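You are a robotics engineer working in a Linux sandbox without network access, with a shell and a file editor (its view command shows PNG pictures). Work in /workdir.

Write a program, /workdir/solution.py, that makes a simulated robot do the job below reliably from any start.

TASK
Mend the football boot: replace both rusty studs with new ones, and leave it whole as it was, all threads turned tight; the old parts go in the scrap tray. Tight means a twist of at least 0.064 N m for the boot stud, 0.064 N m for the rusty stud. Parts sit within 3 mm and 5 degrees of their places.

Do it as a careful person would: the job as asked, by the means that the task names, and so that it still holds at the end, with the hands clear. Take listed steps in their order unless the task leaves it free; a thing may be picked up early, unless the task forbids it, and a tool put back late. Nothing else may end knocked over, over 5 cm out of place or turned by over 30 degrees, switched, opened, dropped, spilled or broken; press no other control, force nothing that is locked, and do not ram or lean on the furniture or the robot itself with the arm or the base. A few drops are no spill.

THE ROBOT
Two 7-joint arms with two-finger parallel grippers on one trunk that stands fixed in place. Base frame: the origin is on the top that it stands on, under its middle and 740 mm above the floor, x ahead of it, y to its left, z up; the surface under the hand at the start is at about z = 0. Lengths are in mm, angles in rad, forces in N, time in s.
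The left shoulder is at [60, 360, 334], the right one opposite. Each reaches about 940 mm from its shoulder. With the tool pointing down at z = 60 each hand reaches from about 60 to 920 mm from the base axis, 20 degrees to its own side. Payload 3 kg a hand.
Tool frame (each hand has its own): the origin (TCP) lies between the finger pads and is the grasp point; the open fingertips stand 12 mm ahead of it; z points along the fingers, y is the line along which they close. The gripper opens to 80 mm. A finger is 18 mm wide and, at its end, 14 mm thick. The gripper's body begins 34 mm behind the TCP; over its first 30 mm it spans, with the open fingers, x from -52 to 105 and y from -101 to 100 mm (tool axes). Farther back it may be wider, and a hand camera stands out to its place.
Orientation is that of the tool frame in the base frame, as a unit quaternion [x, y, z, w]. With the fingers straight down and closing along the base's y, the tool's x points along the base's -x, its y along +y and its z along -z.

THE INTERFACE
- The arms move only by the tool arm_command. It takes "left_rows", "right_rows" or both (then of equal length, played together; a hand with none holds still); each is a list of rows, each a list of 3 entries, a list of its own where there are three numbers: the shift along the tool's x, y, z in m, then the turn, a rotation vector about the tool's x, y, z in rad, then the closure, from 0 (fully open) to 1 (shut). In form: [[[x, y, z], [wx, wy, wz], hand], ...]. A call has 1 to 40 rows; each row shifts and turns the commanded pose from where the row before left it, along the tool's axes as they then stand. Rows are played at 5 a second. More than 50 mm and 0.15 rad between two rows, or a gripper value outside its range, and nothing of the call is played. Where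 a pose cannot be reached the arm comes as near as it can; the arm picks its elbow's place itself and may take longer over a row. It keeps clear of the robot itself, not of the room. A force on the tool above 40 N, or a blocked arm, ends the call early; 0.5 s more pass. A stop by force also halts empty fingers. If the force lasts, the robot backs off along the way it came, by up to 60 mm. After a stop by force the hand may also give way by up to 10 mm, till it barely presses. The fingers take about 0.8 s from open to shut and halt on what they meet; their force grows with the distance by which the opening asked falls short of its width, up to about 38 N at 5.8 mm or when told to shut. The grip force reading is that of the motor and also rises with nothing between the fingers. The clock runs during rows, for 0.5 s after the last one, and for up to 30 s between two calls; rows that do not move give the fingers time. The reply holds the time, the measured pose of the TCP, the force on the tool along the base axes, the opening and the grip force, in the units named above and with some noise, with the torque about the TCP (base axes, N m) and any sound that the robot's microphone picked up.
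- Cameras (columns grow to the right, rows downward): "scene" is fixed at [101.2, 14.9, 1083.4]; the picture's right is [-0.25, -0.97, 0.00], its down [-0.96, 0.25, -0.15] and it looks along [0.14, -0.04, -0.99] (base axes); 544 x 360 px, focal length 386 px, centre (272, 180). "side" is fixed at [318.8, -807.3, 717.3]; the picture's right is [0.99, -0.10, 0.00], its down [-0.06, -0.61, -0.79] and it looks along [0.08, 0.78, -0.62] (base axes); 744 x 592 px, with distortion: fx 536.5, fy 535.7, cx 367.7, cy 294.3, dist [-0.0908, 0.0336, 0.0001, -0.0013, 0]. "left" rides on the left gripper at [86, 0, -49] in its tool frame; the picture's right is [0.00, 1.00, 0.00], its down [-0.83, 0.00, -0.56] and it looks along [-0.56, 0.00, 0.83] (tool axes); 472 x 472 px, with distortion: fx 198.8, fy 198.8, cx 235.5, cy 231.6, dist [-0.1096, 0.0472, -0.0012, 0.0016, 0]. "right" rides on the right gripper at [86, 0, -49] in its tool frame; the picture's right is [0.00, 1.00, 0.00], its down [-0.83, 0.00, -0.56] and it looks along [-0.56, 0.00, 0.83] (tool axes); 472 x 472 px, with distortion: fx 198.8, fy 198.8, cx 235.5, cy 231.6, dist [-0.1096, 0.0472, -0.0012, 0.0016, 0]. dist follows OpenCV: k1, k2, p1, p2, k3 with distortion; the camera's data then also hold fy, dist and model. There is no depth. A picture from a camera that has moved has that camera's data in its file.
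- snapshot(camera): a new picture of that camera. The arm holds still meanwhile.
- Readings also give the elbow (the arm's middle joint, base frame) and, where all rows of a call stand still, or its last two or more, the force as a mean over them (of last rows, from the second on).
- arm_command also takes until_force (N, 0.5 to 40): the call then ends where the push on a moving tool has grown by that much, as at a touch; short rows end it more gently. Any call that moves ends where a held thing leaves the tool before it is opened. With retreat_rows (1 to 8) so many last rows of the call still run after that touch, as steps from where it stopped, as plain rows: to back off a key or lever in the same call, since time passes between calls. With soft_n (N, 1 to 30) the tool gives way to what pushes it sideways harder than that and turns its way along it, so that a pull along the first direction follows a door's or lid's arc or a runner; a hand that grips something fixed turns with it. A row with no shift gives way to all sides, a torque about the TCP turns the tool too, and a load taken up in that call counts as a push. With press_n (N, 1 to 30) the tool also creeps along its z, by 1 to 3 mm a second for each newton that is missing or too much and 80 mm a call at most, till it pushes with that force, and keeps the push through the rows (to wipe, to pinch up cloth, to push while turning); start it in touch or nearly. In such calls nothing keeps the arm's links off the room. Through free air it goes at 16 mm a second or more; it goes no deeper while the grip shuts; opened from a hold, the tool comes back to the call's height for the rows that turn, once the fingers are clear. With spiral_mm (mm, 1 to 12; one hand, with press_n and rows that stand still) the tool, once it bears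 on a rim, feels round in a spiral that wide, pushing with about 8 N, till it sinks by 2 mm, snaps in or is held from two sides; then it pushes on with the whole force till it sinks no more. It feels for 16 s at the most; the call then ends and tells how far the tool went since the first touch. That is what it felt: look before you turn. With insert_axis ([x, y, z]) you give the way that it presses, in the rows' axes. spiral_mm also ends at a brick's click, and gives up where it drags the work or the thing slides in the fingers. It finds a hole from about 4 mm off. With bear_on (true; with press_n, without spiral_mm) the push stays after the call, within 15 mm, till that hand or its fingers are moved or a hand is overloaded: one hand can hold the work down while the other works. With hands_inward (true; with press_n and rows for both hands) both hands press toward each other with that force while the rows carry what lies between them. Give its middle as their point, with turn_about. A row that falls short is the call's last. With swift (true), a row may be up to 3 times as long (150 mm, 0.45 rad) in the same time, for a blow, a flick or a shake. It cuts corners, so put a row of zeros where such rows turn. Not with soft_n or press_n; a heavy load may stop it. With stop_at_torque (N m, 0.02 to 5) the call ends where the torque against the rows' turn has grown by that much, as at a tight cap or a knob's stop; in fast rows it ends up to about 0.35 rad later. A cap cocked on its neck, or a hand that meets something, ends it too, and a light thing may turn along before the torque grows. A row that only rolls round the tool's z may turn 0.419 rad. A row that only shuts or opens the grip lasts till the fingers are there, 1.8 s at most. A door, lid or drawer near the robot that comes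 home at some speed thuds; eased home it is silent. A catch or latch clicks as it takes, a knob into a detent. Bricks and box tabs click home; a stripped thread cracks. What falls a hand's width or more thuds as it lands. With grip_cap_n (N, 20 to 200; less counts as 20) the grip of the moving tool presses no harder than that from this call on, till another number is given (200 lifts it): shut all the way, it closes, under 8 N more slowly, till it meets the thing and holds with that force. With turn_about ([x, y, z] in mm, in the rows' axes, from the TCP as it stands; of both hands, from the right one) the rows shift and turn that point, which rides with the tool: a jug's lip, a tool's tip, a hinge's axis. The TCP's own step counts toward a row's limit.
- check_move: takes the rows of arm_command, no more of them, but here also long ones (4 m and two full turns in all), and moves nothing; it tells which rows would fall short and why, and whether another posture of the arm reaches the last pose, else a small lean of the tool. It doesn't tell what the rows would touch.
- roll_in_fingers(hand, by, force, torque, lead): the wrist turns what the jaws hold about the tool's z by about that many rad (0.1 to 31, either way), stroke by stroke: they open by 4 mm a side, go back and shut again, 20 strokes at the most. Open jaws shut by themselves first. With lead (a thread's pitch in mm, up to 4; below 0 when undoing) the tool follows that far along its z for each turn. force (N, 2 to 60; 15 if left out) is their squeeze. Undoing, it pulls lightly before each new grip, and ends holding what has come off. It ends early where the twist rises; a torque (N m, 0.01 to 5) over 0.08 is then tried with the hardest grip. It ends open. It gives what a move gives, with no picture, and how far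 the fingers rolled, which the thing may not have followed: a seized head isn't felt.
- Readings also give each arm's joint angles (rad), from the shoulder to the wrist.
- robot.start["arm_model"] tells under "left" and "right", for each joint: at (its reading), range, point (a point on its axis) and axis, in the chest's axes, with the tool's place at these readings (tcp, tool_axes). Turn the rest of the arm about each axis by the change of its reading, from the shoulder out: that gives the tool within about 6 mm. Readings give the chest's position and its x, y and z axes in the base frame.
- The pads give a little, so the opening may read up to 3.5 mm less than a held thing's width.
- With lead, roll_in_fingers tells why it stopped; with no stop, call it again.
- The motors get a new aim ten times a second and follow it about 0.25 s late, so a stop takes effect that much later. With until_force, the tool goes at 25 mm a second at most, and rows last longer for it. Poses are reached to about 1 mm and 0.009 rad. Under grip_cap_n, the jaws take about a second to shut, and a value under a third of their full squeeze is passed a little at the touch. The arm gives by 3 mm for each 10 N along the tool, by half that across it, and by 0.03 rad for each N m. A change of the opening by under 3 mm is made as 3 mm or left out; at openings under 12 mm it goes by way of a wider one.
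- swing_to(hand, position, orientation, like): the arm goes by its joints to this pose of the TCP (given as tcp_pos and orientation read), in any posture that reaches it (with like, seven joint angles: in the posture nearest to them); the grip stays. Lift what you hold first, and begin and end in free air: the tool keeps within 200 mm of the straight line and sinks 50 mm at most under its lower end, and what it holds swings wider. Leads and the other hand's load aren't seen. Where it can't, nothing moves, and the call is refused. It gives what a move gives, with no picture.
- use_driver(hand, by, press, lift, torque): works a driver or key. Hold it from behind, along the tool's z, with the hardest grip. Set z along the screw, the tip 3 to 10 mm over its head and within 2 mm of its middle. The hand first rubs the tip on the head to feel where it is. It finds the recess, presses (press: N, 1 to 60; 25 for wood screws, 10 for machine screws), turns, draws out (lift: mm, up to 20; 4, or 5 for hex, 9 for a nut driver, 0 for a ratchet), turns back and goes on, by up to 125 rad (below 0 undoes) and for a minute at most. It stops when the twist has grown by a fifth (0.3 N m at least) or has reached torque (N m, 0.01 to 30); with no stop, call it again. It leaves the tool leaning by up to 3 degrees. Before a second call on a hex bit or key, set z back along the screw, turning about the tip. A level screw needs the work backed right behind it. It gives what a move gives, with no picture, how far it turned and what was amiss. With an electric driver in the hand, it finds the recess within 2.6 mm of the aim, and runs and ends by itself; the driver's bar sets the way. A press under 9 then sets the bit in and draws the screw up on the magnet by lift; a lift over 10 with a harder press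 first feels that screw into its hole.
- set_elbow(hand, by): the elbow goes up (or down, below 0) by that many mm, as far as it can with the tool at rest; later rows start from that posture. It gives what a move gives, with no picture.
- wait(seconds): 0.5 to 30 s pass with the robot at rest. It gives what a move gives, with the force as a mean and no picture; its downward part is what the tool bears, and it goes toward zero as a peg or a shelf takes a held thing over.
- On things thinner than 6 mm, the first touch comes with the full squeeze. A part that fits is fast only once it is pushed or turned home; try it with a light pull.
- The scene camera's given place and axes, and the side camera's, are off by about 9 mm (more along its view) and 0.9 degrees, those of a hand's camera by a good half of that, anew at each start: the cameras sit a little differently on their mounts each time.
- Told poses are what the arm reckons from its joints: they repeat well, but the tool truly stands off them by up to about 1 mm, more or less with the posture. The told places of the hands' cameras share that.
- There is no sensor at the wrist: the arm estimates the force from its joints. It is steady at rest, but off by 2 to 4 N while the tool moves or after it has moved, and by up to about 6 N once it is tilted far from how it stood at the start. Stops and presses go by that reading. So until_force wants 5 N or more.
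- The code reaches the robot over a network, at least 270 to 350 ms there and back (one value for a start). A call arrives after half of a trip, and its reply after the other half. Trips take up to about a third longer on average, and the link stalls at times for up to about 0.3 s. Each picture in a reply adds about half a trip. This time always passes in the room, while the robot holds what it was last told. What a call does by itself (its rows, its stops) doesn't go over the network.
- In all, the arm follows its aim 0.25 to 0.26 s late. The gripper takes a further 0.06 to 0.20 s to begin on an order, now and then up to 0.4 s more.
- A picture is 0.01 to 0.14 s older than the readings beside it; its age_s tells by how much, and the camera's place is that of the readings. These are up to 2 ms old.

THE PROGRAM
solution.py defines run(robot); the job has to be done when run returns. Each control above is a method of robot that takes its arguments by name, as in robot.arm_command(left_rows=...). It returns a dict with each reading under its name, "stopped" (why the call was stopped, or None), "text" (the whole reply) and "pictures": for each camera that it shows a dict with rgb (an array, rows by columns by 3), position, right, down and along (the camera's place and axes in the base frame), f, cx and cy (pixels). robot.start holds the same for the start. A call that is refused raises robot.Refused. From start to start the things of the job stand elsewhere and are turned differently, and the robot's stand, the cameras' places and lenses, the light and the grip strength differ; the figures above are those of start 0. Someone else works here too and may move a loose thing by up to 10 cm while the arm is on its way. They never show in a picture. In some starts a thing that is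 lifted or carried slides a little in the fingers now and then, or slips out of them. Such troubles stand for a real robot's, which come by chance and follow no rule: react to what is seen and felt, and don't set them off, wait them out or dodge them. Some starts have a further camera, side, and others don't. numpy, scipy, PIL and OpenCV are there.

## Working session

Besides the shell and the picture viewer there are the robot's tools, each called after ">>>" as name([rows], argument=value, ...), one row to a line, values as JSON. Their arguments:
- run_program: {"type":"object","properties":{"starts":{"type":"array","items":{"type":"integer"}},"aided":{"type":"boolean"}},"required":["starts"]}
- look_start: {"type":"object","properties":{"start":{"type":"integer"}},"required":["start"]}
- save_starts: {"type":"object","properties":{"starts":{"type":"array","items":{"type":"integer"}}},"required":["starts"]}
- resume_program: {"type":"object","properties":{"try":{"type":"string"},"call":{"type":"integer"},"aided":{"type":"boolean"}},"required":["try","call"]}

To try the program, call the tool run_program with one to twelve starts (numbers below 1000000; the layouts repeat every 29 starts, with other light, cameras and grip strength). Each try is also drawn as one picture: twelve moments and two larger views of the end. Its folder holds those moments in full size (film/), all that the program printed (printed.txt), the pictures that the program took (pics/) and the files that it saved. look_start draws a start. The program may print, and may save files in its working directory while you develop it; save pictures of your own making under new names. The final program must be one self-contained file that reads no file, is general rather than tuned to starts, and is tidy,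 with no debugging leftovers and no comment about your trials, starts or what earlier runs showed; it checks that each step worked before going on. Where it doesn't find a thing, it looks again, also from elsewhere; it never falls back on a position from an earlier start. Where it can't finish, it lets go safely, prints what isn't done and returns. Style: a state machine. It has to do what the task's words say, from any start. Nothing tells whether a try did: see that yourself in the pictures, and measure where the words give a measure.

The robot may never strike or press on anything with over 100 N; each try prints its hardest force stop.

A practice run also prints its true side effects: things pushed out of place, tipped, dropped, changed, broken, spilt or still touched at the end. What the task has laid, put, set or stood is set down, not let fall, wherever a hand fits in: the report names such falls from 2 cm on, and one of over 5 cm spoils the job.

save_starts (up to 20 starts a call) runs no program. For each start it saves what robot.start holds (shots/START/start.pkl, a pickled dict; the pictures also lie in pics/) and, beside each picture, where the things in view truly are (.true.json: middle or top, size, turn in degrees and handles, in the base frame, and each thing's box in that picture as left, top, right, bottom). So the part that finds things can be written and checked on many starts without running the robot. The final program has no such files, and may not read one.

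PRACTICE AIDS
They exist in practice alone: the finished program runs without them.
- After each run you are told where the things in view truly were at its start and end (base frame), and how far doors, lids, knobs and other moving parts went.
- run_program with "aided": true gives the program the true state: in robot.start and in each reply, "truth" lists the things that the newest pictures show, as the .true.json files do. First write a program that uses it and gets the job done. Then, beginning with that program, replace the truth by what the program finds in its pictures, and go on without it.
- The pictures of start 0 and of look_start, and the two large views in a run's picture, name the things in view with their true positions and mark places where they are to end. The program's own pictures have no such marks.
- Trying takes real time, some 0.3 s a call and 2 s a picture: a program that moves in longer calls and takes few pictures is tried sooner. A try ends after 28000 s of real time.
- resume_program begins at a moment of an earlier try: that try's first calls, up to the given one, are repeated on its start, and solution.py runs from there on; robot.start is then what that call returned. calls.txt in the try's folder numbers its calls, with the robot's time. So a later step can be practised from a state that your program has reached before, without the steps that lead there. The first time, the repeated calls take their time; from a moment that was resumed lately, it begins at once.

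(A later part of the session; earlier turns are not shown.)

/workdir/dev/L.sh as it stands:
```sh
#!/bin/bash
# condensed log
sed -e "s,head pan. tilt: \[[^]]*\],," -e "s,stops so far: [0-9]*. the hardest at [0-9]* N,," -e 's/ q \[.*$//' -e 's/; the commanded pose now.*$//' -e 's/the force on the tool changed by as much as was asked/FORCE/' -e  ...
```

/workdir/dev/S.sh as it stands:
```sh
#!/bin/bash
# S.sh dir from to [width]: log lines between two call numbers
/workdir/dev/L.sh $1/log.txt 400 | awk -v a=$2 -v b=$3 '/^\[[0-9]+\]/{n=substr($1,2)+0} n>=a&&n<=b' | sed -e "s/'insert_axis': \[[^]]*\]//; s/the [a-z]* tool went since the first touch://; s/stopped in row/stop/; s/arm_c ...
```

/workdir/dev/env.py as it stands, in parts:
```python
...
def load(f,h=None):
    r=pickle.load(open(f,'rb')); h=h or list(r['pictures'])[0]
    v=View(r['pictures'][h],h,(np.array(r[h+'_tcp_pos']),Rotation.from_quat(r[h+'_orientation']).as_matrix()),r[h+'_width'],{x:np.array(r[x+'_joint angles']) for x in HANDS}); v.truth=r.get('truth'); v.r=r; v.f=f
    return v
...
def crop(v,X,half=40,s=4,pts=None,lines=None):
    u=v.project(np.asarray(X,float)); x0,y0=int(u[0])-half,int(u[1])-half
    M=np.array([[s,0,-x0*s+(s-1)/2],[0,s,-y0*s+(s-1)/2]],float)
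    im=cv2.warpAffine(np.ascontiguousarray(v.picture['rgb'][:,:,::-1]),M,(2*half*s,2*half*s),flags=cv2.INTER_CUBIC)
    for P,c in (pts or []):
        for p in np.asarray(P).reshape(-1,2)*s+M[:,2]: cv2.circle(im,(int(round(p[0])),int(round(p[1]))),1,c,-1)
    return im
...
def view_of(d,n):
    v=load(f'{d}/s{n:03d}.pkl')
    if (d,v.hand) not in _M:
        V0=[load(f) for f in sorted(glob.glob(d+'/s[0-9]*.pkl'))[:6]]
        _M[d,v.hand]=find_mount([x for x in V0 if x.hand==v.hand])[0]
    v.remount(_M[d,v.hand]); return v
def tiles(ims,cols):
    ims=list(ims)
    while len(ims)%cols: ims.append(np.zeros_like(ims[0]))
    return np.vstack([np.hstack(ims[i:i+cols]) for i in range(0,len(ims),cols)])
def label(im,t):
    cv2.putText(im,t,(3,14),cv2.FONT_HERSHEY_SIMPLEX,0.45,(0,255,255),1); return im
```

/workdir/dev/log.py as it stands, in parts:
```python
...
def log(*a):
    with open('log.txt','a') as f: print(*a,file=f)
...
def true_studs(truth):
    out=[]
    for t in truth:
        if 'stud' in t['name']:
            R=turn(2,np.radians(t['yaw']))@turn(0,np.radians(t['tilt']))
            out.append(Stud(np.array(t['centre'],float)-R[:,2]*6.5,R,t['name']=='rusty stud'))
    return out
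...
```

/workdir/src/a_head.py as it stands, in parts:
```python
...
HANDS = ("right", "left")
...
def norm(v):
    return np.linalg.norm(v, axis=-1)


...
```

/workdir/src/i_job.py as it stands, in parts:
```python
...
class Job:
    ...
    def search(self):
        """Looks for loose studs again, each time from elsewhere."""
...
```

```bash
cd /workdir; cat tmp/fa.txt; dev/S.sh runs/036_start63 255 292 200; echo ....; dev/S.sh runs/036_start64 178 204 200
```

```text
0 look 140 fit l c1.9 y152 t-12 o30 n9 | look 140 fit l c1.5 y126 t-12 o30 n6 t3
1 look 140 fit NONE fetch l c2.6 y24 t-3 o32 n10 | look 140 fit NONE fetch l c5.2 y86 t38 o34 n13 t55
4 look 140 fit NONE fetch r c2.2 y6 t-5 o28 n6 | look 140 fit l c0.6 y-42 t-12 o30 n7 t20
5 look 180 fit NONE fetch l c5.7 y-162 t5 o36 n13 | look 140 fit NONE fetch l c4.5 y-118 t-20 o36 n11 t36
6 look 140 fit NONE fetch r c7.6 y17 t-41 o39 n13 | look 140 fit l c1.0 y61 t-12 o30 n6 t12
7 look 140 fit NONE fetch l c3.9 y-2 t-32 o34 n14 | look 140 fit NONE fetch l c1.3 y68 t2 o29 n11 t7
8 look 140 fit r c3.5 y172 t-12 o30 n9 | look 230 fit NONE fetch l c2.1 y-178 t4 o29 n11 t7
9 look 140 fit NONE fetch r c7.6 y-167 t-17 o38 n13 | look 140 fit NONE fetch l c3.5 y-84 t-13 o36 n9 t23
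10 look 140 fit l c0.4 y37 t-12 o30 n6 | look 140 fit NONE fetch l c3.5 y95 t8 o34 n7 t5
11 look 140 fit NONE fetch l c2.8 y87 t9 o29 n10 | look 140 fit NONE fetch l c4.0 y-36 t1 o73 n6 t6
13 look 140 fit NONE fetch l c2.6 y13 t-14 o38 n6 | look 140 fit NONE fetch l c5.2 y177 t-8 o37 n14 t19
14 look 140 fit NONE fetch l c5.1 y33 t13 o71 n12 | look 140 fit NONE fetch l c2.8 y-2 t2 o36 n6 t15
15 look 140 fit l c0.3 y-56 t-12 o30 n6 | look 140 fit NONE fetch l c1.2 y115 t20 o28 n10 t4
17 look 140 fit NONE fetch r c4.0 y2 t-26 o35 n9 | look 140 fit NONE fetch l c2.1 y-88 t-19 o40 n7 t9
18 look 140 fit r c1.3 y-16 t-12 o30 n9 | look 140 fit r c2.1 y90 t-12 o30 n12 t3
19 look 140 fit NONE fetch r c2.5 y21 t-18 o37 n6 | look 140 fit NONE fetch r c5.2 y-164 t-15 o29 n12 t17
20 look 140 fit r c0.7 y-80 t-12 o30 n7 | look 140 fit NONE fetch l c3.7 y-178 t30 o36 n7 t5
22 look 140 fit l c3.0 y6 t-12 o30 n6 | look 140 fit l c2.9 y101 t-12 o30 n6 t3
23 look 140 fit NONE fetch r c1.1 y-152 t22 o28 n6 | look 140 fit l c0.5 y68 t-12 o30 n10 t5
24 look 140 fit NONE fetch r c2.5 y-129 t44 o29 n11 | look 140 fit l c1.3 y-66 t-12 o30 n9 t5
25 look 140 fit NONE fetch l c5.4 y171 t38 o32 n12 | look 140 fit NONE fetch l c2.7 y94 t22 o32 n10 t21
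26 look 140 fit l c0.5 y-56 t-12 o30 n6 | look 140 fit NONE fetch l c3.6 y1 t4 o37 n6 t8
27 look 140 fit NONE fetch l c2.4 y6 t-5 o36 n8 | look 140 fit NONE fetch l c2.0 y24 t-3 o36 n6 t7
28 look 140 fit NONE fetch r c3.9 y8 t-27 o33 n9 | look 140 fit NONE fetch l c2.7 y-2 t2 o28 n6 t9
[255] t1246 r 1  -> [527.7, -360.2, 638.8] w 30.6 F [0.0, 0.0, 1.0] 
[256] t1248 swing r   -> [523.1, -305.5, 74.4] w 30.6 F [1.5, -0.5, 0.7] dq 0.02
[258] t1250 r 3 u10 -> [523.1, -304.4, 62.9] w 30.6 F [0.9, -0.3, 0.5] 
  near r #0/3 c0.2 [ 523. -305.   63.] y150 t30 o30 n2
[259] snap right
  fit 0.87 [ 478. -281.    8.] ax [-0.5 -0.9  0. ]  err [0.2 1.2 0. ] tool [0.3 1.2 0.2] ang 1
[260] t1252 r 3 u15 -> [523.6, -305.0, 74.2] w 30.6 F [1.5, -0.2, 0.7] 
[261] t1254 swing l   -> [527.8, 360.5, 638.2] w 36.3 F [-1.3, -0.7, -0.7] dq 0.02
[262] t1256 swing r   -> [476.4, -283.6, 75.2] w 30.6 F [0.9, 0.5, 1.0] dq 0.01
[264] t1260 r 12 u10 -> [476.9, -283.3, 38.7] w 30.6 F [-0.8, -0.1, 2.1] 
  near r #0/2 c0.4 [ 477. -284.   15.] y-121 t-12 o30 n6
[265] snap right
  fit 0.76 [ 481. -278.    8.] ax [0.5 0.9 0. ]  err [2.8 3.8 0. ] tool [-4.6 -0.4  1. ] ang 1
[266] t1265 r 15 u8 -> [476.6, -284.6, 15.0] w 30.6 F [0.1, -0.4, 0.8] 
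[267] t1266 r 1  -> [476.5, -284.7, 15.0] w 16.9 F [0.2, -0.4, 0.8] 
[268] t1271 r 19 u15 -> [476.8, -283.5, 73.6] w 16.9 F [0.7, -0.1, 1.0] 
[269] snap right
  held mid [-2.7  0.   7.7] [ 0.98 -0.   -0.21] true [-1.8 -0.6  7.1] [ 0.98 -0.01 -0.21] w 16.9
## insert call 269 t1271
[270] t1273 swing l   -> [527.8, 360.5, 638.2] w 36.3 F [-1.1, -0.8, -0.9] dq 0.02
[271] t1275 swing r   -> [496.1, -177.3, 112.9] w 16.9 F [0.1, 0.8, 0.7] dq 0.00
[272] t1278 swing r   -> [390.1, -132.6, 77.8] w 14.8 F [3.3, -0.6, 0.7] dq 0.02
[273] t1280 swing r   -> [325.6, -85.9, 167.5] w 14.8 F [5.0, -0.9, 1.2] dq 0.04
[274] t1282 swing r   -> [281.3, -77.7, 208.7] w 14.8 F [5.2, -1.7, 1.5] dq 0.04
[276] t1284 r 8 u10 -> [282.1, -77.9, 183.8] w 14.8 F [4.9, -0.6, 2.3] 
  near r #0/3 c1.9 [282. -78. 160.] y149 t78 o27 n5
[277] snap right
[278] t1288 r 8 u15 -> [281.6, -77.7, 207.3] w 14.8 F [4.6, -0.8, 1.7] 
[279] snap right
  held mid [-1.2 -0.2 14.8] [ 0.98 -0.   -0.21] true [-1.2 -0.6 14.8] [ 0.98 -0.02 -0.18] w 14.8
[280] t1289 swing l   -> [527.6, 360.1, 638.1] w 36.3 F [-2.5, 0.3, -1.2] dq 0.02
[281] t1290 swing r   -> [288.1, -80.7, 208.1] w 14.8 F [4.0, -0.6, 1.3] dq 0.04
[283] t1293 r 8 u10 -> [287.6, -81.5, 183.6] w 14.8 F [4.7, -0.6, 2.1] 
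  near r #0/3 c1.6 [288. -81. 160.] y149 t78 o27 n5
[284] snap right
[285] snap right
  before lowering: held mid [-1.1  0.  15.3] [ 0.98 -0.   -0.21] true [-1.5 -0.7 14.8] [ 0.98 -0.04 -0.18] w 14.8
[286] t1296 r 6 u8 -> [288.1, -82.5, 172.4] w 14.8 F [3.6, -0.8, 2.4] 
[287] t1300 r 21 u6 -> [292.4, -84.0, 160.6] w 0.0 F [11.7, -7.9, 3.9]  stop 13: FORCE
TROUBLE the right hand has lost its stud
## recover call 287 t1300
[288] t1302 r 1  -> [292.7, -84.1, 160.5] w 26.0 F [4.3, -0.7, 2.2] 
[289] t1306 r 16 u15 -> [283.6, -79.0, 208.1] w 26.0 F [4.8, -0.3, 0.9] 
[290] t1307 r 2 u15 -> [288.4, -80.6, 208.1] w 26.0 F [4.0, -0.3, 1.5] 
## choose call 290 t1307
## pick call 290 t1307
[291] t1310 swing r   -> [381.8, -155.5, 138.8] w 26.0 F [4.6, -0.3, 1.6] dq 0.03
[292] t1311 swing r   -> [498.8, -242.8, 198.9] w 26.0 F [2.5, 0.1, 2.4] dq 0.03
....
[178] t967 r 1 u15 -> [286.9, 79.5, 155.4] w 53.5 F [-0.7, -0.6, -1.8]  
[179] t971 swing r   -> [519.5, -81.2, 392.9] w 53.5 F [0.0, 1.0, -1.4] dq 0.04 
[180] t974 swing r   -> [527.5, -360.0, 638.6] w 53.5 F [-0.2, 0.3, -0.4] dq 0.03 
[181] t976 swing l   -> [511.8, 146.4, 352.0] w 30.1 F [0.5, -3.1, 2.3] dq 0.05 
[182] t978 swing l   -> [296.4, 81.6, 110.8] w 30.1 F [1.2, -0.5, 0.1] dq 0.01 
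[184] t981 l 12 u10 -> [296.6, 81.3, 74.7] w 30.1 F [-0.2, 0.5, 2.7]  
  near l #0/3 c0.4 [297.  82.  75.] y180 t30 o30 n4
[185] snap left
  fit 0.86 [247.  81.  20.] ax [ 0.8 -0.6  0. ]  err [-0.5 -0.2  0. ] tool [ 0.4 -0.2  0.2] ang 1
  fit 0.44 [244. 116.  20.] ax [-0.8  0.6  0. ]  err [-3.2 34.6  0. ] tool [ 2.9 34.6  1.6] ang 3
## choose call 185 t981
## pick call 185 t981
[186] t985 l 11 u15 -> [296.8, 82.3, 110.1] w 30.1 F [-0.1, -1.3, 1.1]  
[187] t997 swing l   -> [513.6, 148.6, 351.8] w 30.1 F [0.8, -1.0, 2.0] dq 0.08 
[188] t999 swing l   -> [527.6, 359.1, 637.6] w 30.1 F [1.5, -0.8, 1.6] dq 0.01 
[189] t1001 r 1  -> [528.1, -359.6, 638.3] w 38.5 F [0.0, 0.3, -0.5]  
[190] t1003 swing r   -> [534.5, -68.8, 379.2] w 38.5 F [0.2, -0.4, -1.2] dq 0.03 
[191] t1005 swing r   -> [290.9, 104.9, 121.6] w 38.5 F [-0.2, -2.6, 0.0] dq 0.02 
[193] t1012 r 30 u10 -> [272.1, 91.4, 39.6] w 38.5 F [0.2, -1.7, -0.2]  
  near r #0/6 c11.2 [253.  83.  27.] y-156 t57 o38 n11
[194] snap right
  fit 0.77 [246.  81.  20.] ax [ 0.8 -0.6  0. ]  err [-0.7  0.2  0. ] tool [0.3 0.5 0.5] ang 0
[195] t1017 r 14 u8 -> [252.0, 82.1, 27.8] w 38.5 F [0.9, -1.4, 0.5]  
[196] t1018 r 1  -> [252.1, 82.2, 27.8] w 21.3 F [0.9, -1.5, 0.5]  
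[197] t1027 r 39 u15 -> [290.6, 104.7, 122.1] w 21.3 F [-0.5, -1.7, -1.4]  
[198] snap right
  held mid [-3.5  0.   9. ] [-0.27 -0.86 -0.43] true [-3.1  1.2 10.3] [-0.36 -0.78 -0.51] w 21.3
## set_down call 198 t1027
TROUBLE there is no way to get there
## recover call 198 t1027
## set_down call 198 t1027
TROUBLE there is no way to get there
## recover call 198 t1027
## set_down call 198 t1027
TROUBLE there is no way to get there
## recover call 198 t1027
## set_down call 198 t1027
TROUBLE there is no way to get there
## recover call 198 t1027
## set_down call 198 t1027
TROUBLE there is no way to get there
## recover call 198 t1027
## set_down call 198 t1027
TROUBLE there is no way to get there
## recover call 198 t1027
## set_down call 198 t1027
TROUBLE there is no way to get there
## recover call 198 t1027
## set_down call 198 t1027
TROUBLE there is no way to get there
[199] t1037 r 31 u6 -> [290.1, 103.2, 17.0] w 21.3 F [-0.1, 0.2, -0.3]   stop 28: FORCE
[200] t1038 r 5 u6 -> [290.6, 104.1, 16.2] w 21.3 F [-0.6, -1.0, 1.4]   stop 3: FORCE
[201] t1039 r 1  -> [290.8, 103.3, 16.4] w 30.1 F [1.6, -2.5, 0.4]  
[202] t1046 r 32 u15 -> [290.7, 104.2, 143.2] w 30.4 F [-0.3, -1.6, -1.2]  
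[203] t1049 swing r   -> [530.6, -72.8, 388.0] w 30.4 F [-0.5, 1.8, -0.4] dq 0.07 
[204] t1051 swing r   -> [527.0, -359.4, 638.7] w 30.4 F [-0.1, -0.3, -0.7] dq 0.02 
```

```bash
cd /workdir && dev/S.sh runs/036_start79 255 300 220; python3 - <<'E'
import glob,re
for d in sorted(glob.glob('runs/036_start*')):
    out=[]
    for l in open(d+'/log.txt'):
        if l.startswith('## tighten'): out.append('|')
        if "'torque'" in l:
            m=re.search(r'-> \[[^,]*, [^,]*, ([^\]]*)\].*rolled: (\S+) strokes: (\d+)',l)
            out.append('%.1f%s@%.0f'%(float(m.group(2)),'T' if 'torque asked' in l else 'X' if 'stopped' in l else '',float(m.group(1))-143.2))
    if out: print(d[5:],' '.join(out))
E
```

```text
[255] t1442 l 4 u15 -> [563.1, 55.3, 75.0] w 30.3 F [-0.9, 0.8, 0.1]  stops so far: 1
[256] t1445 swing l   -> [638.9, 209.6, 390.2] w 30.3 F [-0.1, -0.7, -0.2] dq 0.02 stops so far: 1
[257] t1447 swing l   -> [551.4, 317.3, 595.6] w 30.3 F [-0.2, 0.3, -1.5] dq 0.06 stops so far: 1
[258] t1448 r 1  -> [527.9, -360.1, 638.3] w 29.9 F [0.6, -0.9, 0.5]  stops so far: 1
[259] t1450 swing r   -> [642.7, -115.7, 376.6] w 29.9 F [-2.1, 0.2, 0.5] dq 0.10 stops so far: 1
[260] t1452 swing r   -> [520.8, 85.9, 75.2] w 29.9 F [0.1, 1.0, 1.5] dq 0.03 stops so far: 1
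[262] t1456 r 12 u10 -> [520.1, 85.5, 39.1] w 29.9 F [-1.6, -0.5, 3.0]  stops so far: 1
  near r #0/2 c0.3 [520.  86.  15.] y-52 t-12 o30 n6
[263] snap right
  fit 0.82 [516.  90.   8.] ax [ 0.6 -0.8  0. ]  err [-1.8  0.5  0. ] tool [-1.5  1.1  0.3] ang 31
[264] t1460 r 15 u8 -> [520.3, 84.8, 14.5] w 29.9 F [0.8, 0.5, 2.0]  stops so far: 1
[265] t1462 r 1  -> [520.2, 84.7, 14.5] w 16.8 F [0.7, 0.5, 2.0]  stops so far: 1
[266] t1467 r 20 u15 -> [520.9, 85.0, 74.1] w 16.8 F [-1.7, -0.5, 1.6]  stops so far: 1
[267] snap right
  held mid [-2.4  0.   7.2] [ 0.98 -0.   -0.21] true [-3.   0.5  5.9] [ 0.87 -0.49  0.1 ] w 16.8
## insert call 267 t1467
[268] t1468 swing l   -> [551.6, 317.5, 595.4] w 30.3 F [-1.0, 0.3, -1.5] dq 0.06 stops so far: 1
[269] t1471 swing r   -> [506.8, -132.8, 283.5] w 16.8 F [-0.8, 1.0, 0.8] dq 0.03 stops so far: 1
[270] t1473 swing r   -> [282.1, -271.9, 207.7] w 16.8 F [-0.9, 1.2, 3.1] dq 0.01 stops so far: 1
[272] t1476 r 8 u10 -> [282.9, -272.5, 183.4] w 16.8 F [-2.0, 0.2, 2.8]  stops so far: 1
  near r #0/3 c1.6 [ 282. -272.  160.] y-165 t78 o27 n5
[273] snap right
[274] snap right
  before lowering: held mid [-1.8  0.5 10.1] [ 0.98 -0.   -0.21] true [-3.2 -0.2  5.9] [ 0.97  0.25 -0.08] w 16.8
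[275] t1480 r 7 u8 -> [284.7, -271.7, 172.3] w 16.8 F [-1.5, 1.3, 2.3]  stops so far: 1
[276] t1483 r 21 u6 -> [285.2, -271.0, 159.9] w 16.8 F [-1.2, 0.3, 3.0]  stops so far: 1 stop 14: FORCE
[277] t1485 r 9 u6 -> [285.3, -271.0, 159.9] w 16.8 F [-1.4, -0.3, 2.9]  stops so far: 1 stop 3: FORCE
[278] t1497 r 3 {'press_n': 6, 'spiral_mm': 5, } -> [290.2, -267.7, 154.3] w 15.1 F [-1.1, 0.9, 2.9]   [5.0, 3.3, -5.6] stops so far: 1 stop 3: it sank and bears again, or is held from two sides; the commanded pose is no
[279] t1498 r 1  -> [290.1, -267.7, 154.3] w 27.0 F [-1.3, 0.9, 2.3]  heard: thud stops so far: 1
[280] t1503 r 18 u15 -> [282.1, -272.7, 207.0] w 27.0 F [0.1, 1.6, 1.2]  stops so far: 1
## choose call 280 t1503
## tighten call 280 t1503
[281] t1505 swing r   -> [470.0, -286.8, 357.0] w 27.0 F [-1.4, -0.4, 0.6] dq 0.08 stops so far: 1
[282] t1508 swing r   -> [528.4, -359.5, 637.8] w 27.0 F [-0.1, -1.0, 0.3] dq 0.01 stops so far: 1
[283] t1509 l 1  -> [551.4, 317.4, 595.3] w 26.4 F [-1.4, 1.0, -0.9]  stops so far: 1
[284] t1512 swing l   -> [565.4, 11.5, 439.8] w 26.4 F [-0.3, 1.1, -0.1] dq 0.02 stops so far: 1
[285] t1514 swing l   -> [275.5, -273.9, 210.3] w 26.4 F [0.4, 0.8, -0.3] dq 0.01 stops so far: 1
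[287] t1516 l 8 u10 -> [277.4, -273.7, 185.6] w 26.4 F [-0.5, 1.0, -0.1]  stops so far: 1
  near l #0/3 c0.8 [ 276. -274.  162.] y0 t0 o26 n5
[288] t1520 l 15 u8 -> [275.7, -273.8, 162.0] w 26.4 F [-0.5, 1.6, 0.3]  stops so far: 1
[289] t1524 roll_ l  {'by': 25, 'lead': 0.8, 'torque': 0.17} -> [275.7, -273.8, 162.0] w 0.0 F [-0.4, 1.5, 0.4]  stops so far: 1 fingers rolled: 0.0 strokes: 0 stopped: the jaws are shut, and hold nothing
TROUBLE there is no stud between the fingers
## recover call 289 t1524
[290] t1525 l 1  -> [275.7, -273.8, 162.0] w 26.0 F [-0.4, 1.6, 0.3]  stops so far: 1
[291] t1529 l 16 u15 -> [276.6, -273.9, 210.6] w 26.0 F [-0.4, 0.5, -0.9]  stops so far: 1
## choose call 291 t1529
## pick call 291 t1529
[292] t1533 swing l   -> [565.8, 15.1, 444.8] w 26.0 F [-1.0, 0.0, -0.5] dq 0.02 stops so far: 1
[293] t1536 swing l   -> [551.3, 317.6, 595.9] w 26.0 F [0.1, -0.9, -0.1] dq 0.06 stops so far: 1
[294] t1538 r 1  -> [527.7, -360.3, 638.8] w 30.1 F [0.4, 0.2, 0.6]  stops so far: 1
[295] t1541 swing r   -> [347.6, -266.8, 143.7] w 30.1 F [-0.1, -0.3, 1.3] dq 0.03 stops so far: 1
[297] t1548 r 30 u10 -> [348.5, -266.1, 49.2] w 30.1 F [-1.7, 0.2, 2.1]  stops so far: 1
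  near r #0/3 c0.9 [ 348. -266.   48.] y180 t45 o30 n9
[298] snap right
  fit 0.41 [ 294. -261.    8.] ax [-1.  -0.2  0. ]  err [-77.9 -20.3   0. ] tool [ 55.1 -20.2  55.1] ang 47
[299] t1556 r 30 u15 -> [347.8, -266.3, 142.2] w 30.1 F [0.2, 0.2, 1.4]  stops so far: 1
[300] t1557 r 1 u15 -> [348.2, -266.8, 144.1] w 30.1 F [-0.8, -0.2, 1.8]  stops so far: 1
036_start59 | 19.4@17 17.9T@13 1.8T@14 0.0T@14 | 17.5@18 15.7@14 4.1T@12 0.0T@15
036_start60 | 15.4@16 11.3@14 11.2T@12 2.8T@13 2.8T@13 1.0T@14 | 17.1@15 18.7@14 2.3T@14 2.0T@14 1.1T@14
036_start62 | 19.4@16 15.7@14 2.3T@15 1.1T@14 | 19.2@16 19.0@13 0.0T@15
036_start63 | 19.4@16 15.5@13 3.3T@13 0.0T@14
036_start64 | 19.2@16 18.9@13 0.0T@14
036_start67 | 19.4@15 15.5@14 3.3T@14 0.0T@14 | 18.3@16 15.7@16 4.6T@14 1.1T@15
036_start70 | 19.4@18 15.9@15 2.4T@14 1.8T@15 2.9T@13 1.8T@14 3.8T@14 1.8T@14 3.9T@13 1.0T@14 | 19.5@18 15.7@14 1.9T@14 2.9T@15 1.7T@14 1.1T@15
036_start71 | 19.4@16 17.8T@14 3.1T@15 0.0T@14 | 18.3@16 16.4@14 2.4T@14 0.9T@14
036_start74 | 17.8@17 15.5@14 4.1T@14 0.0T@14 | 17.1@15 16.2@14 3.6T@13 5.3T@16 1.8T@16 0.0T@15
036_start79 | 17.1@17 16.4@15 4.1T@13 2.9T@15 3.9T@16 1.8T@15 3.8T@16 2.8T@15 2.8T@15 2.9T@14 2.9T@16 2.9T@16 1.8T@16 1.0T@15 | 0.0X@19 | 19.7@17 15.7@15 2.4T@15 7.1T@15 0.0T@15
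```

```bash
cd /workdir && export OMP_NUM_THREADS=1 && dev/S.sh runs/036_start79 246 254 200 | cut -c1-150; dev/S.sh runs/036_start60 246 256 200| cut -c1-150;  dev/S.sh runs/036_start63 112 117 200| cut -c1-170; dev/S.sh runs/036_start67 153 157 200| cut -c1-170; dev/S.sh runs/036_start67 333 339 200| cut -c1-170; cat > tmp/t5.py <<'E'
exec(open('/workdir/dev/env.py').read())
out=[]
for d,n in [('036_start79',263),('036_start79',267),('036_start79',274),('036_start63',285)]:
    v=view_of('runs/'+d,n); p,R=v.pose
    s=min(true_studs(v.truth),key=lambda s:norm(s.middle-p))
    out.append(label(crop(v,s.middle,37,4),d[-2:]+' %d'%n))
    print([t for t in v.truth if 'stud' in t['name'] and norm(np.array(t['centre'])-s.middle)<20])
cv2.imwrite('tmp/a.png',tiles(out,4))
E
python3 tmp/t5.py | cut -c1-200
```

```text
[246] t1425 l 21 u6 -> [519.8, 80.1, 14.6] w 15.6 F [-0.4, 0.8, -0.3]  stops so far: 1 stop 20: FORCE
[247] t1427 l 6 u6 -> [519.6, 79.5, 13.2] w 15.3 F [-0.4, 0.4, 0.3]  stops so far: 1 stop 5: FORCE
[248] t1428 l 1  -> [519.6, 79.4, 13.4] w 36.2 F [-0.4, -0.1, 0.9]  stops so far: 1
[249] t1434 l 22 u15 -> [520.8, 80.2, 77.8] w 36.4 F [-0.6, 0.1, -0.5]  stops so far: 1
## choose call 249 t1434
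## pick call 249 t1434
[250] t1436 l 1  -> [520.9, 80.1, 77.7] w 30.3 F [-0.7, 0.0, -0.5]  stops so far: 1
[251] t1438 swing l   -> [563.6, 54.8, 74.4] w 30.3 F [-0.2, 1.4, -0.8] dq 0.01 stops so far: 1
[253] t1440 l 3 u10 -> [563.6, 55.0, 62.5] w 30.3 F [-0.6, 0.9, 0.9]  stops so far: 1
  near l #0/3 c0.1 [563.  55.  63.] y150 t30 o30 n2
[254] snap left
  fit 0.76 [518.  88.   8.] ax [ 0.6 -0.8  0. ]  err [ 0.5 -0.8  0. ] tool [-0.7 -0.4 -0.4] ang 31
[246] t1274 l 11 u10 -> [439.0, -276.5, 39.2] w 30.1 F [0.4, -0.5, -0.1] 
  near l #0/2 c0.4 [ 439. -276.   15.] y108 t-12 o30 n6
[247] snap left
  fit 0.77 [ 441. -285.    8.] ax [ 0.2 -1.   0. ]  err [ 0.5 -5.   0. ] tool [-4.8 -1.   1. ] ang 5
[248] t1278 l 15 u8 -> [438.4, -276.2, 14.4] w 30.1 F [1.0, -0.8, -0.6] 
[249] t1280 l 1  -> [438.4, -276.2, 14.5] w 16.9 F [1.1, -0.8, -0.3] 
[250] t1285 l 20 u15 -> [439.2, -276.0, 74.0] w 16.9 F [1.4, 0.0, -1.6] 
[251] snap left
  held mid [-2.3  0.   7.1] [ 0.98  0.   -0.21] true [-2.8 -0.5  6.7] [ 0.98  0.01 -0.2 ] w 16.9
## insert call 251 t1285
[252] t1287 swing r   -> [551.6, -317.7, 596.1] w 36.2 F [1.6, -1.3, 0.5] dq 0.05
[253] t1289 swing l   -> [530.3, 21.7, 306.4] w 0.0 F [0.2, -1.2, 0.3] dq 0.08 heard: thud, thud, thud stopped: the held thing left the tool; the comm
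TROUBLE the left hand has lost its stud
## recover call 253 t1289
[254] t1291 l 1  -> [529.6, 19.9, 305.2] w 25.9 F [0.3, -1.1, 0.5] 
## choose call 254 t1291
## pick call 254 t1291
[255] t1292 swing r   -> [551.6, -317.5, 596.1] w 36.2 F [1.5, -1.9, 0.6] dq 0.05
[256] t1294 l 1  -> [529.6, 19.9, 305.2] w 30.1 F [0.2, -1.0, 0.4] 
[112] t682 l 15 u8 -> [140.2, -113.3, 14.4] w 43.1 F [-1.1, -1.7, 1.0] 
[113] t684 l 1  -> [140.3, -113.4, 14.4] w 23.9 F [-1.1, -1.6, 1.2] 
[114] t691 l 29 u15 -> [138.6, -130.2, 106.3] w 23.9 F [-0.7, 0.4, -0.8] 
[115] snap left
  held mid [2.6 0.  6. ] [ 0.35 -0.93 -0.09] true [ 1.9 -0.2  6.3] [ 0.38 -0.92 -0.05] w 23.9
## set_down call 115 t691
[116] t694 swing l   -> [304.4, -209.5, 169.9] w 0.0 F [1.9, 1.2, 0.5] dq 0.79 heard: thud stopped: the held thing left the tool; the commanded pose is now the measured o
TROUBLE the left hand has lost its stud
## recover call 116 t694
[117] t696 l 1  -> [297.6, -211.3, 168.9] w 26.0 F [-1.2, 0.0, 0.0] 
## choose call 117 t696
## pick call 117 t696
[153] t752 l 19 u15 -> [460.7, 430.5, 69.0] w 17.0 F [-1.1, 0.7, 0.7] 
[154] snap left
  held mid [-0.8  0.   7.1] [ 0.98  0.   -0.21] true [-1.6  0.4  7.3] [ 0.98  0.02 -0.21] w 17.0
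## insert call 154 t752
[155] t756 swing l   -> [508.2, 501.9, 197.2] w 17.0 F [-1.1, 2.2, 2.3] dq 0.00
[156] t757 swing l   -> [511.6, 491.5, 241.3] w 0.0 F [1.7, -0.1, 2.9] dq 0.87 heard: thud stopped: the held thing left the tool; the commanded pose is now the measured o
TROUBLE the left hand has lost its stud
## recover call 156 t757
[157] t759 l 1  -> [511.0, 491.9, 240.2] w 26.0 F [1.8, -0.7, 2.7] 
## choose call 157 t759
## pick call 157 t759
[333] snap right
  fit 0.79 [245. 192.   8.] ax [-0.7  0.7  0. ]  err [-2.1 -0.2  0. ] tool [-1.3  1.6 -0.4] ang 1
[334] t1399 r 15 u8 -> [254.3, 198.8, 16.1] w 47.9 F [0.3, 0.5, 0.5] 
[335] t1400 r 1  -> [254.2, 198.9, 16.3] w 16.8 F [0.1, 0.6, 0.7] 
[336] t1409 r 40 u15 -> [254.6, 219.0, 142.0] w 16.8 F [0.2, 0.6, -1.8] 
[337] snap right
  held mid [-4.2  0.   7.4] [-0.94 -0.01 -0.33] true [-3.6 -0.1  7.8] [ 1.   -0.05 -0.05] w 16.8
## set_down call 337 t1409
[338] t1412 swing r   -> [489.6, 121.9, 250.6] w 0.0 F [1.4, 0.0, -0.9] dq 0.35 heard: thud, thud stopped: the held thing left the tool; the commanded pose is now the mea
TROUBLE the right hand has lost its stud
## recover call 338 t1412
[339] t1414 r 1  -> [484.4, 126.1, 248.4] w 26.0 F [1.7, 0.5, -1.0] 
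## choose call 339 t1414
## pick call 339 t1414
[{'name': 'boot stud', 'centre': [518.0, 89.0, 8.0], 'size': [18.0, 16.0, 25.0], 'yaw': 65.0, 'tilt': 106, 'foot_top_z': [-7.0, 23.0]}]
[{'name': 'boot stud', 'centre': [518.0, 88.0, 69.0], 'size': [18.0, 16.0, 25.0], 'yaw': 68.0, 'tilt': 106, 'foot_top_z': [54.0, 83.0]}]
[{'name': 'boot stud', 'centre': [278.0, -274.0, 179.0], 'size': [18.0, 16.0, 25.0], 'yaw': -139.0, 'tilt': 16, 'foot_top_z': [164.0, 194.0]}]
[{'name': 'boot stud', 'centre': [275.0, -75.0, 179.0], 'size': [18.0, 16.0, 25.0], 'yaw': -78.0, 'tilt': 3, 'foot_top_z': [166.0, 192.0]}]
```

View /workdir/tmp/a.png

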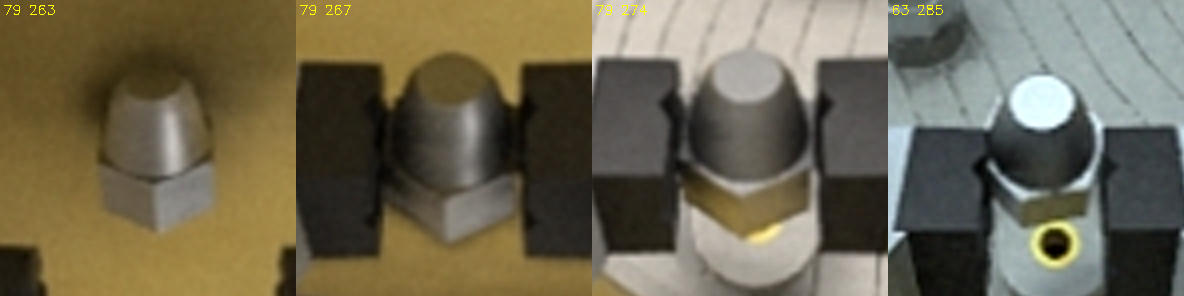

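```bash
cd /workdir && export OMP_NUM_THREADS=1 && cat > tmp/t7.py <<'E'
exec(open('/workdir/dev/env.py').read())
from collections import Counter
C0,C1=Counter(),Counter()
for d in sorted(glob.glob('runs/03[456]_start*')):
    seen=[]; F=sorted(glob.glob(d+'/s[0-9]*.pkl'))
    for k,f in enumerate(F):
        r=pickle.load(open(f,'rb'))
        for t in r.get('truth') or []:
            if t['name']=='boot stud' and t['centre'][2]<22:
                c=np.array(t['centre'])
                if all(norm(c-x)>4 for x in seen) and min(norm(c-r[h+'_tcp_pos']) for h in HANDS)>22:
                    seen.append(c); (C0 if k<6 else C1)[t['tilt']]+=1
                    if k>=6 and 95<t['tilt']<120: print(d,f[-7:-4],c,t['tilt'])
print(C0,C1)
E
python3 tmp/t7.py
```

```text
runs/035_start67 183 [355. 171.   8.] 106
runs/035_start67 407 [443. 443.   8.] 107
runs/036_start63 124 [413.  65.   8.] 106
runs/036_start63 155 [ 480. -281.    8.] 107
runs/036_start67 344 [396. 186.   8.] 106
runs/036_start70 286 [473. 246.   8.] 106
runs/036_start79 254 [518.  89.   8.] 106
Counter({90: 55, 180: 1}) Counter({90: 49, 106: 5, 107: 2})
```

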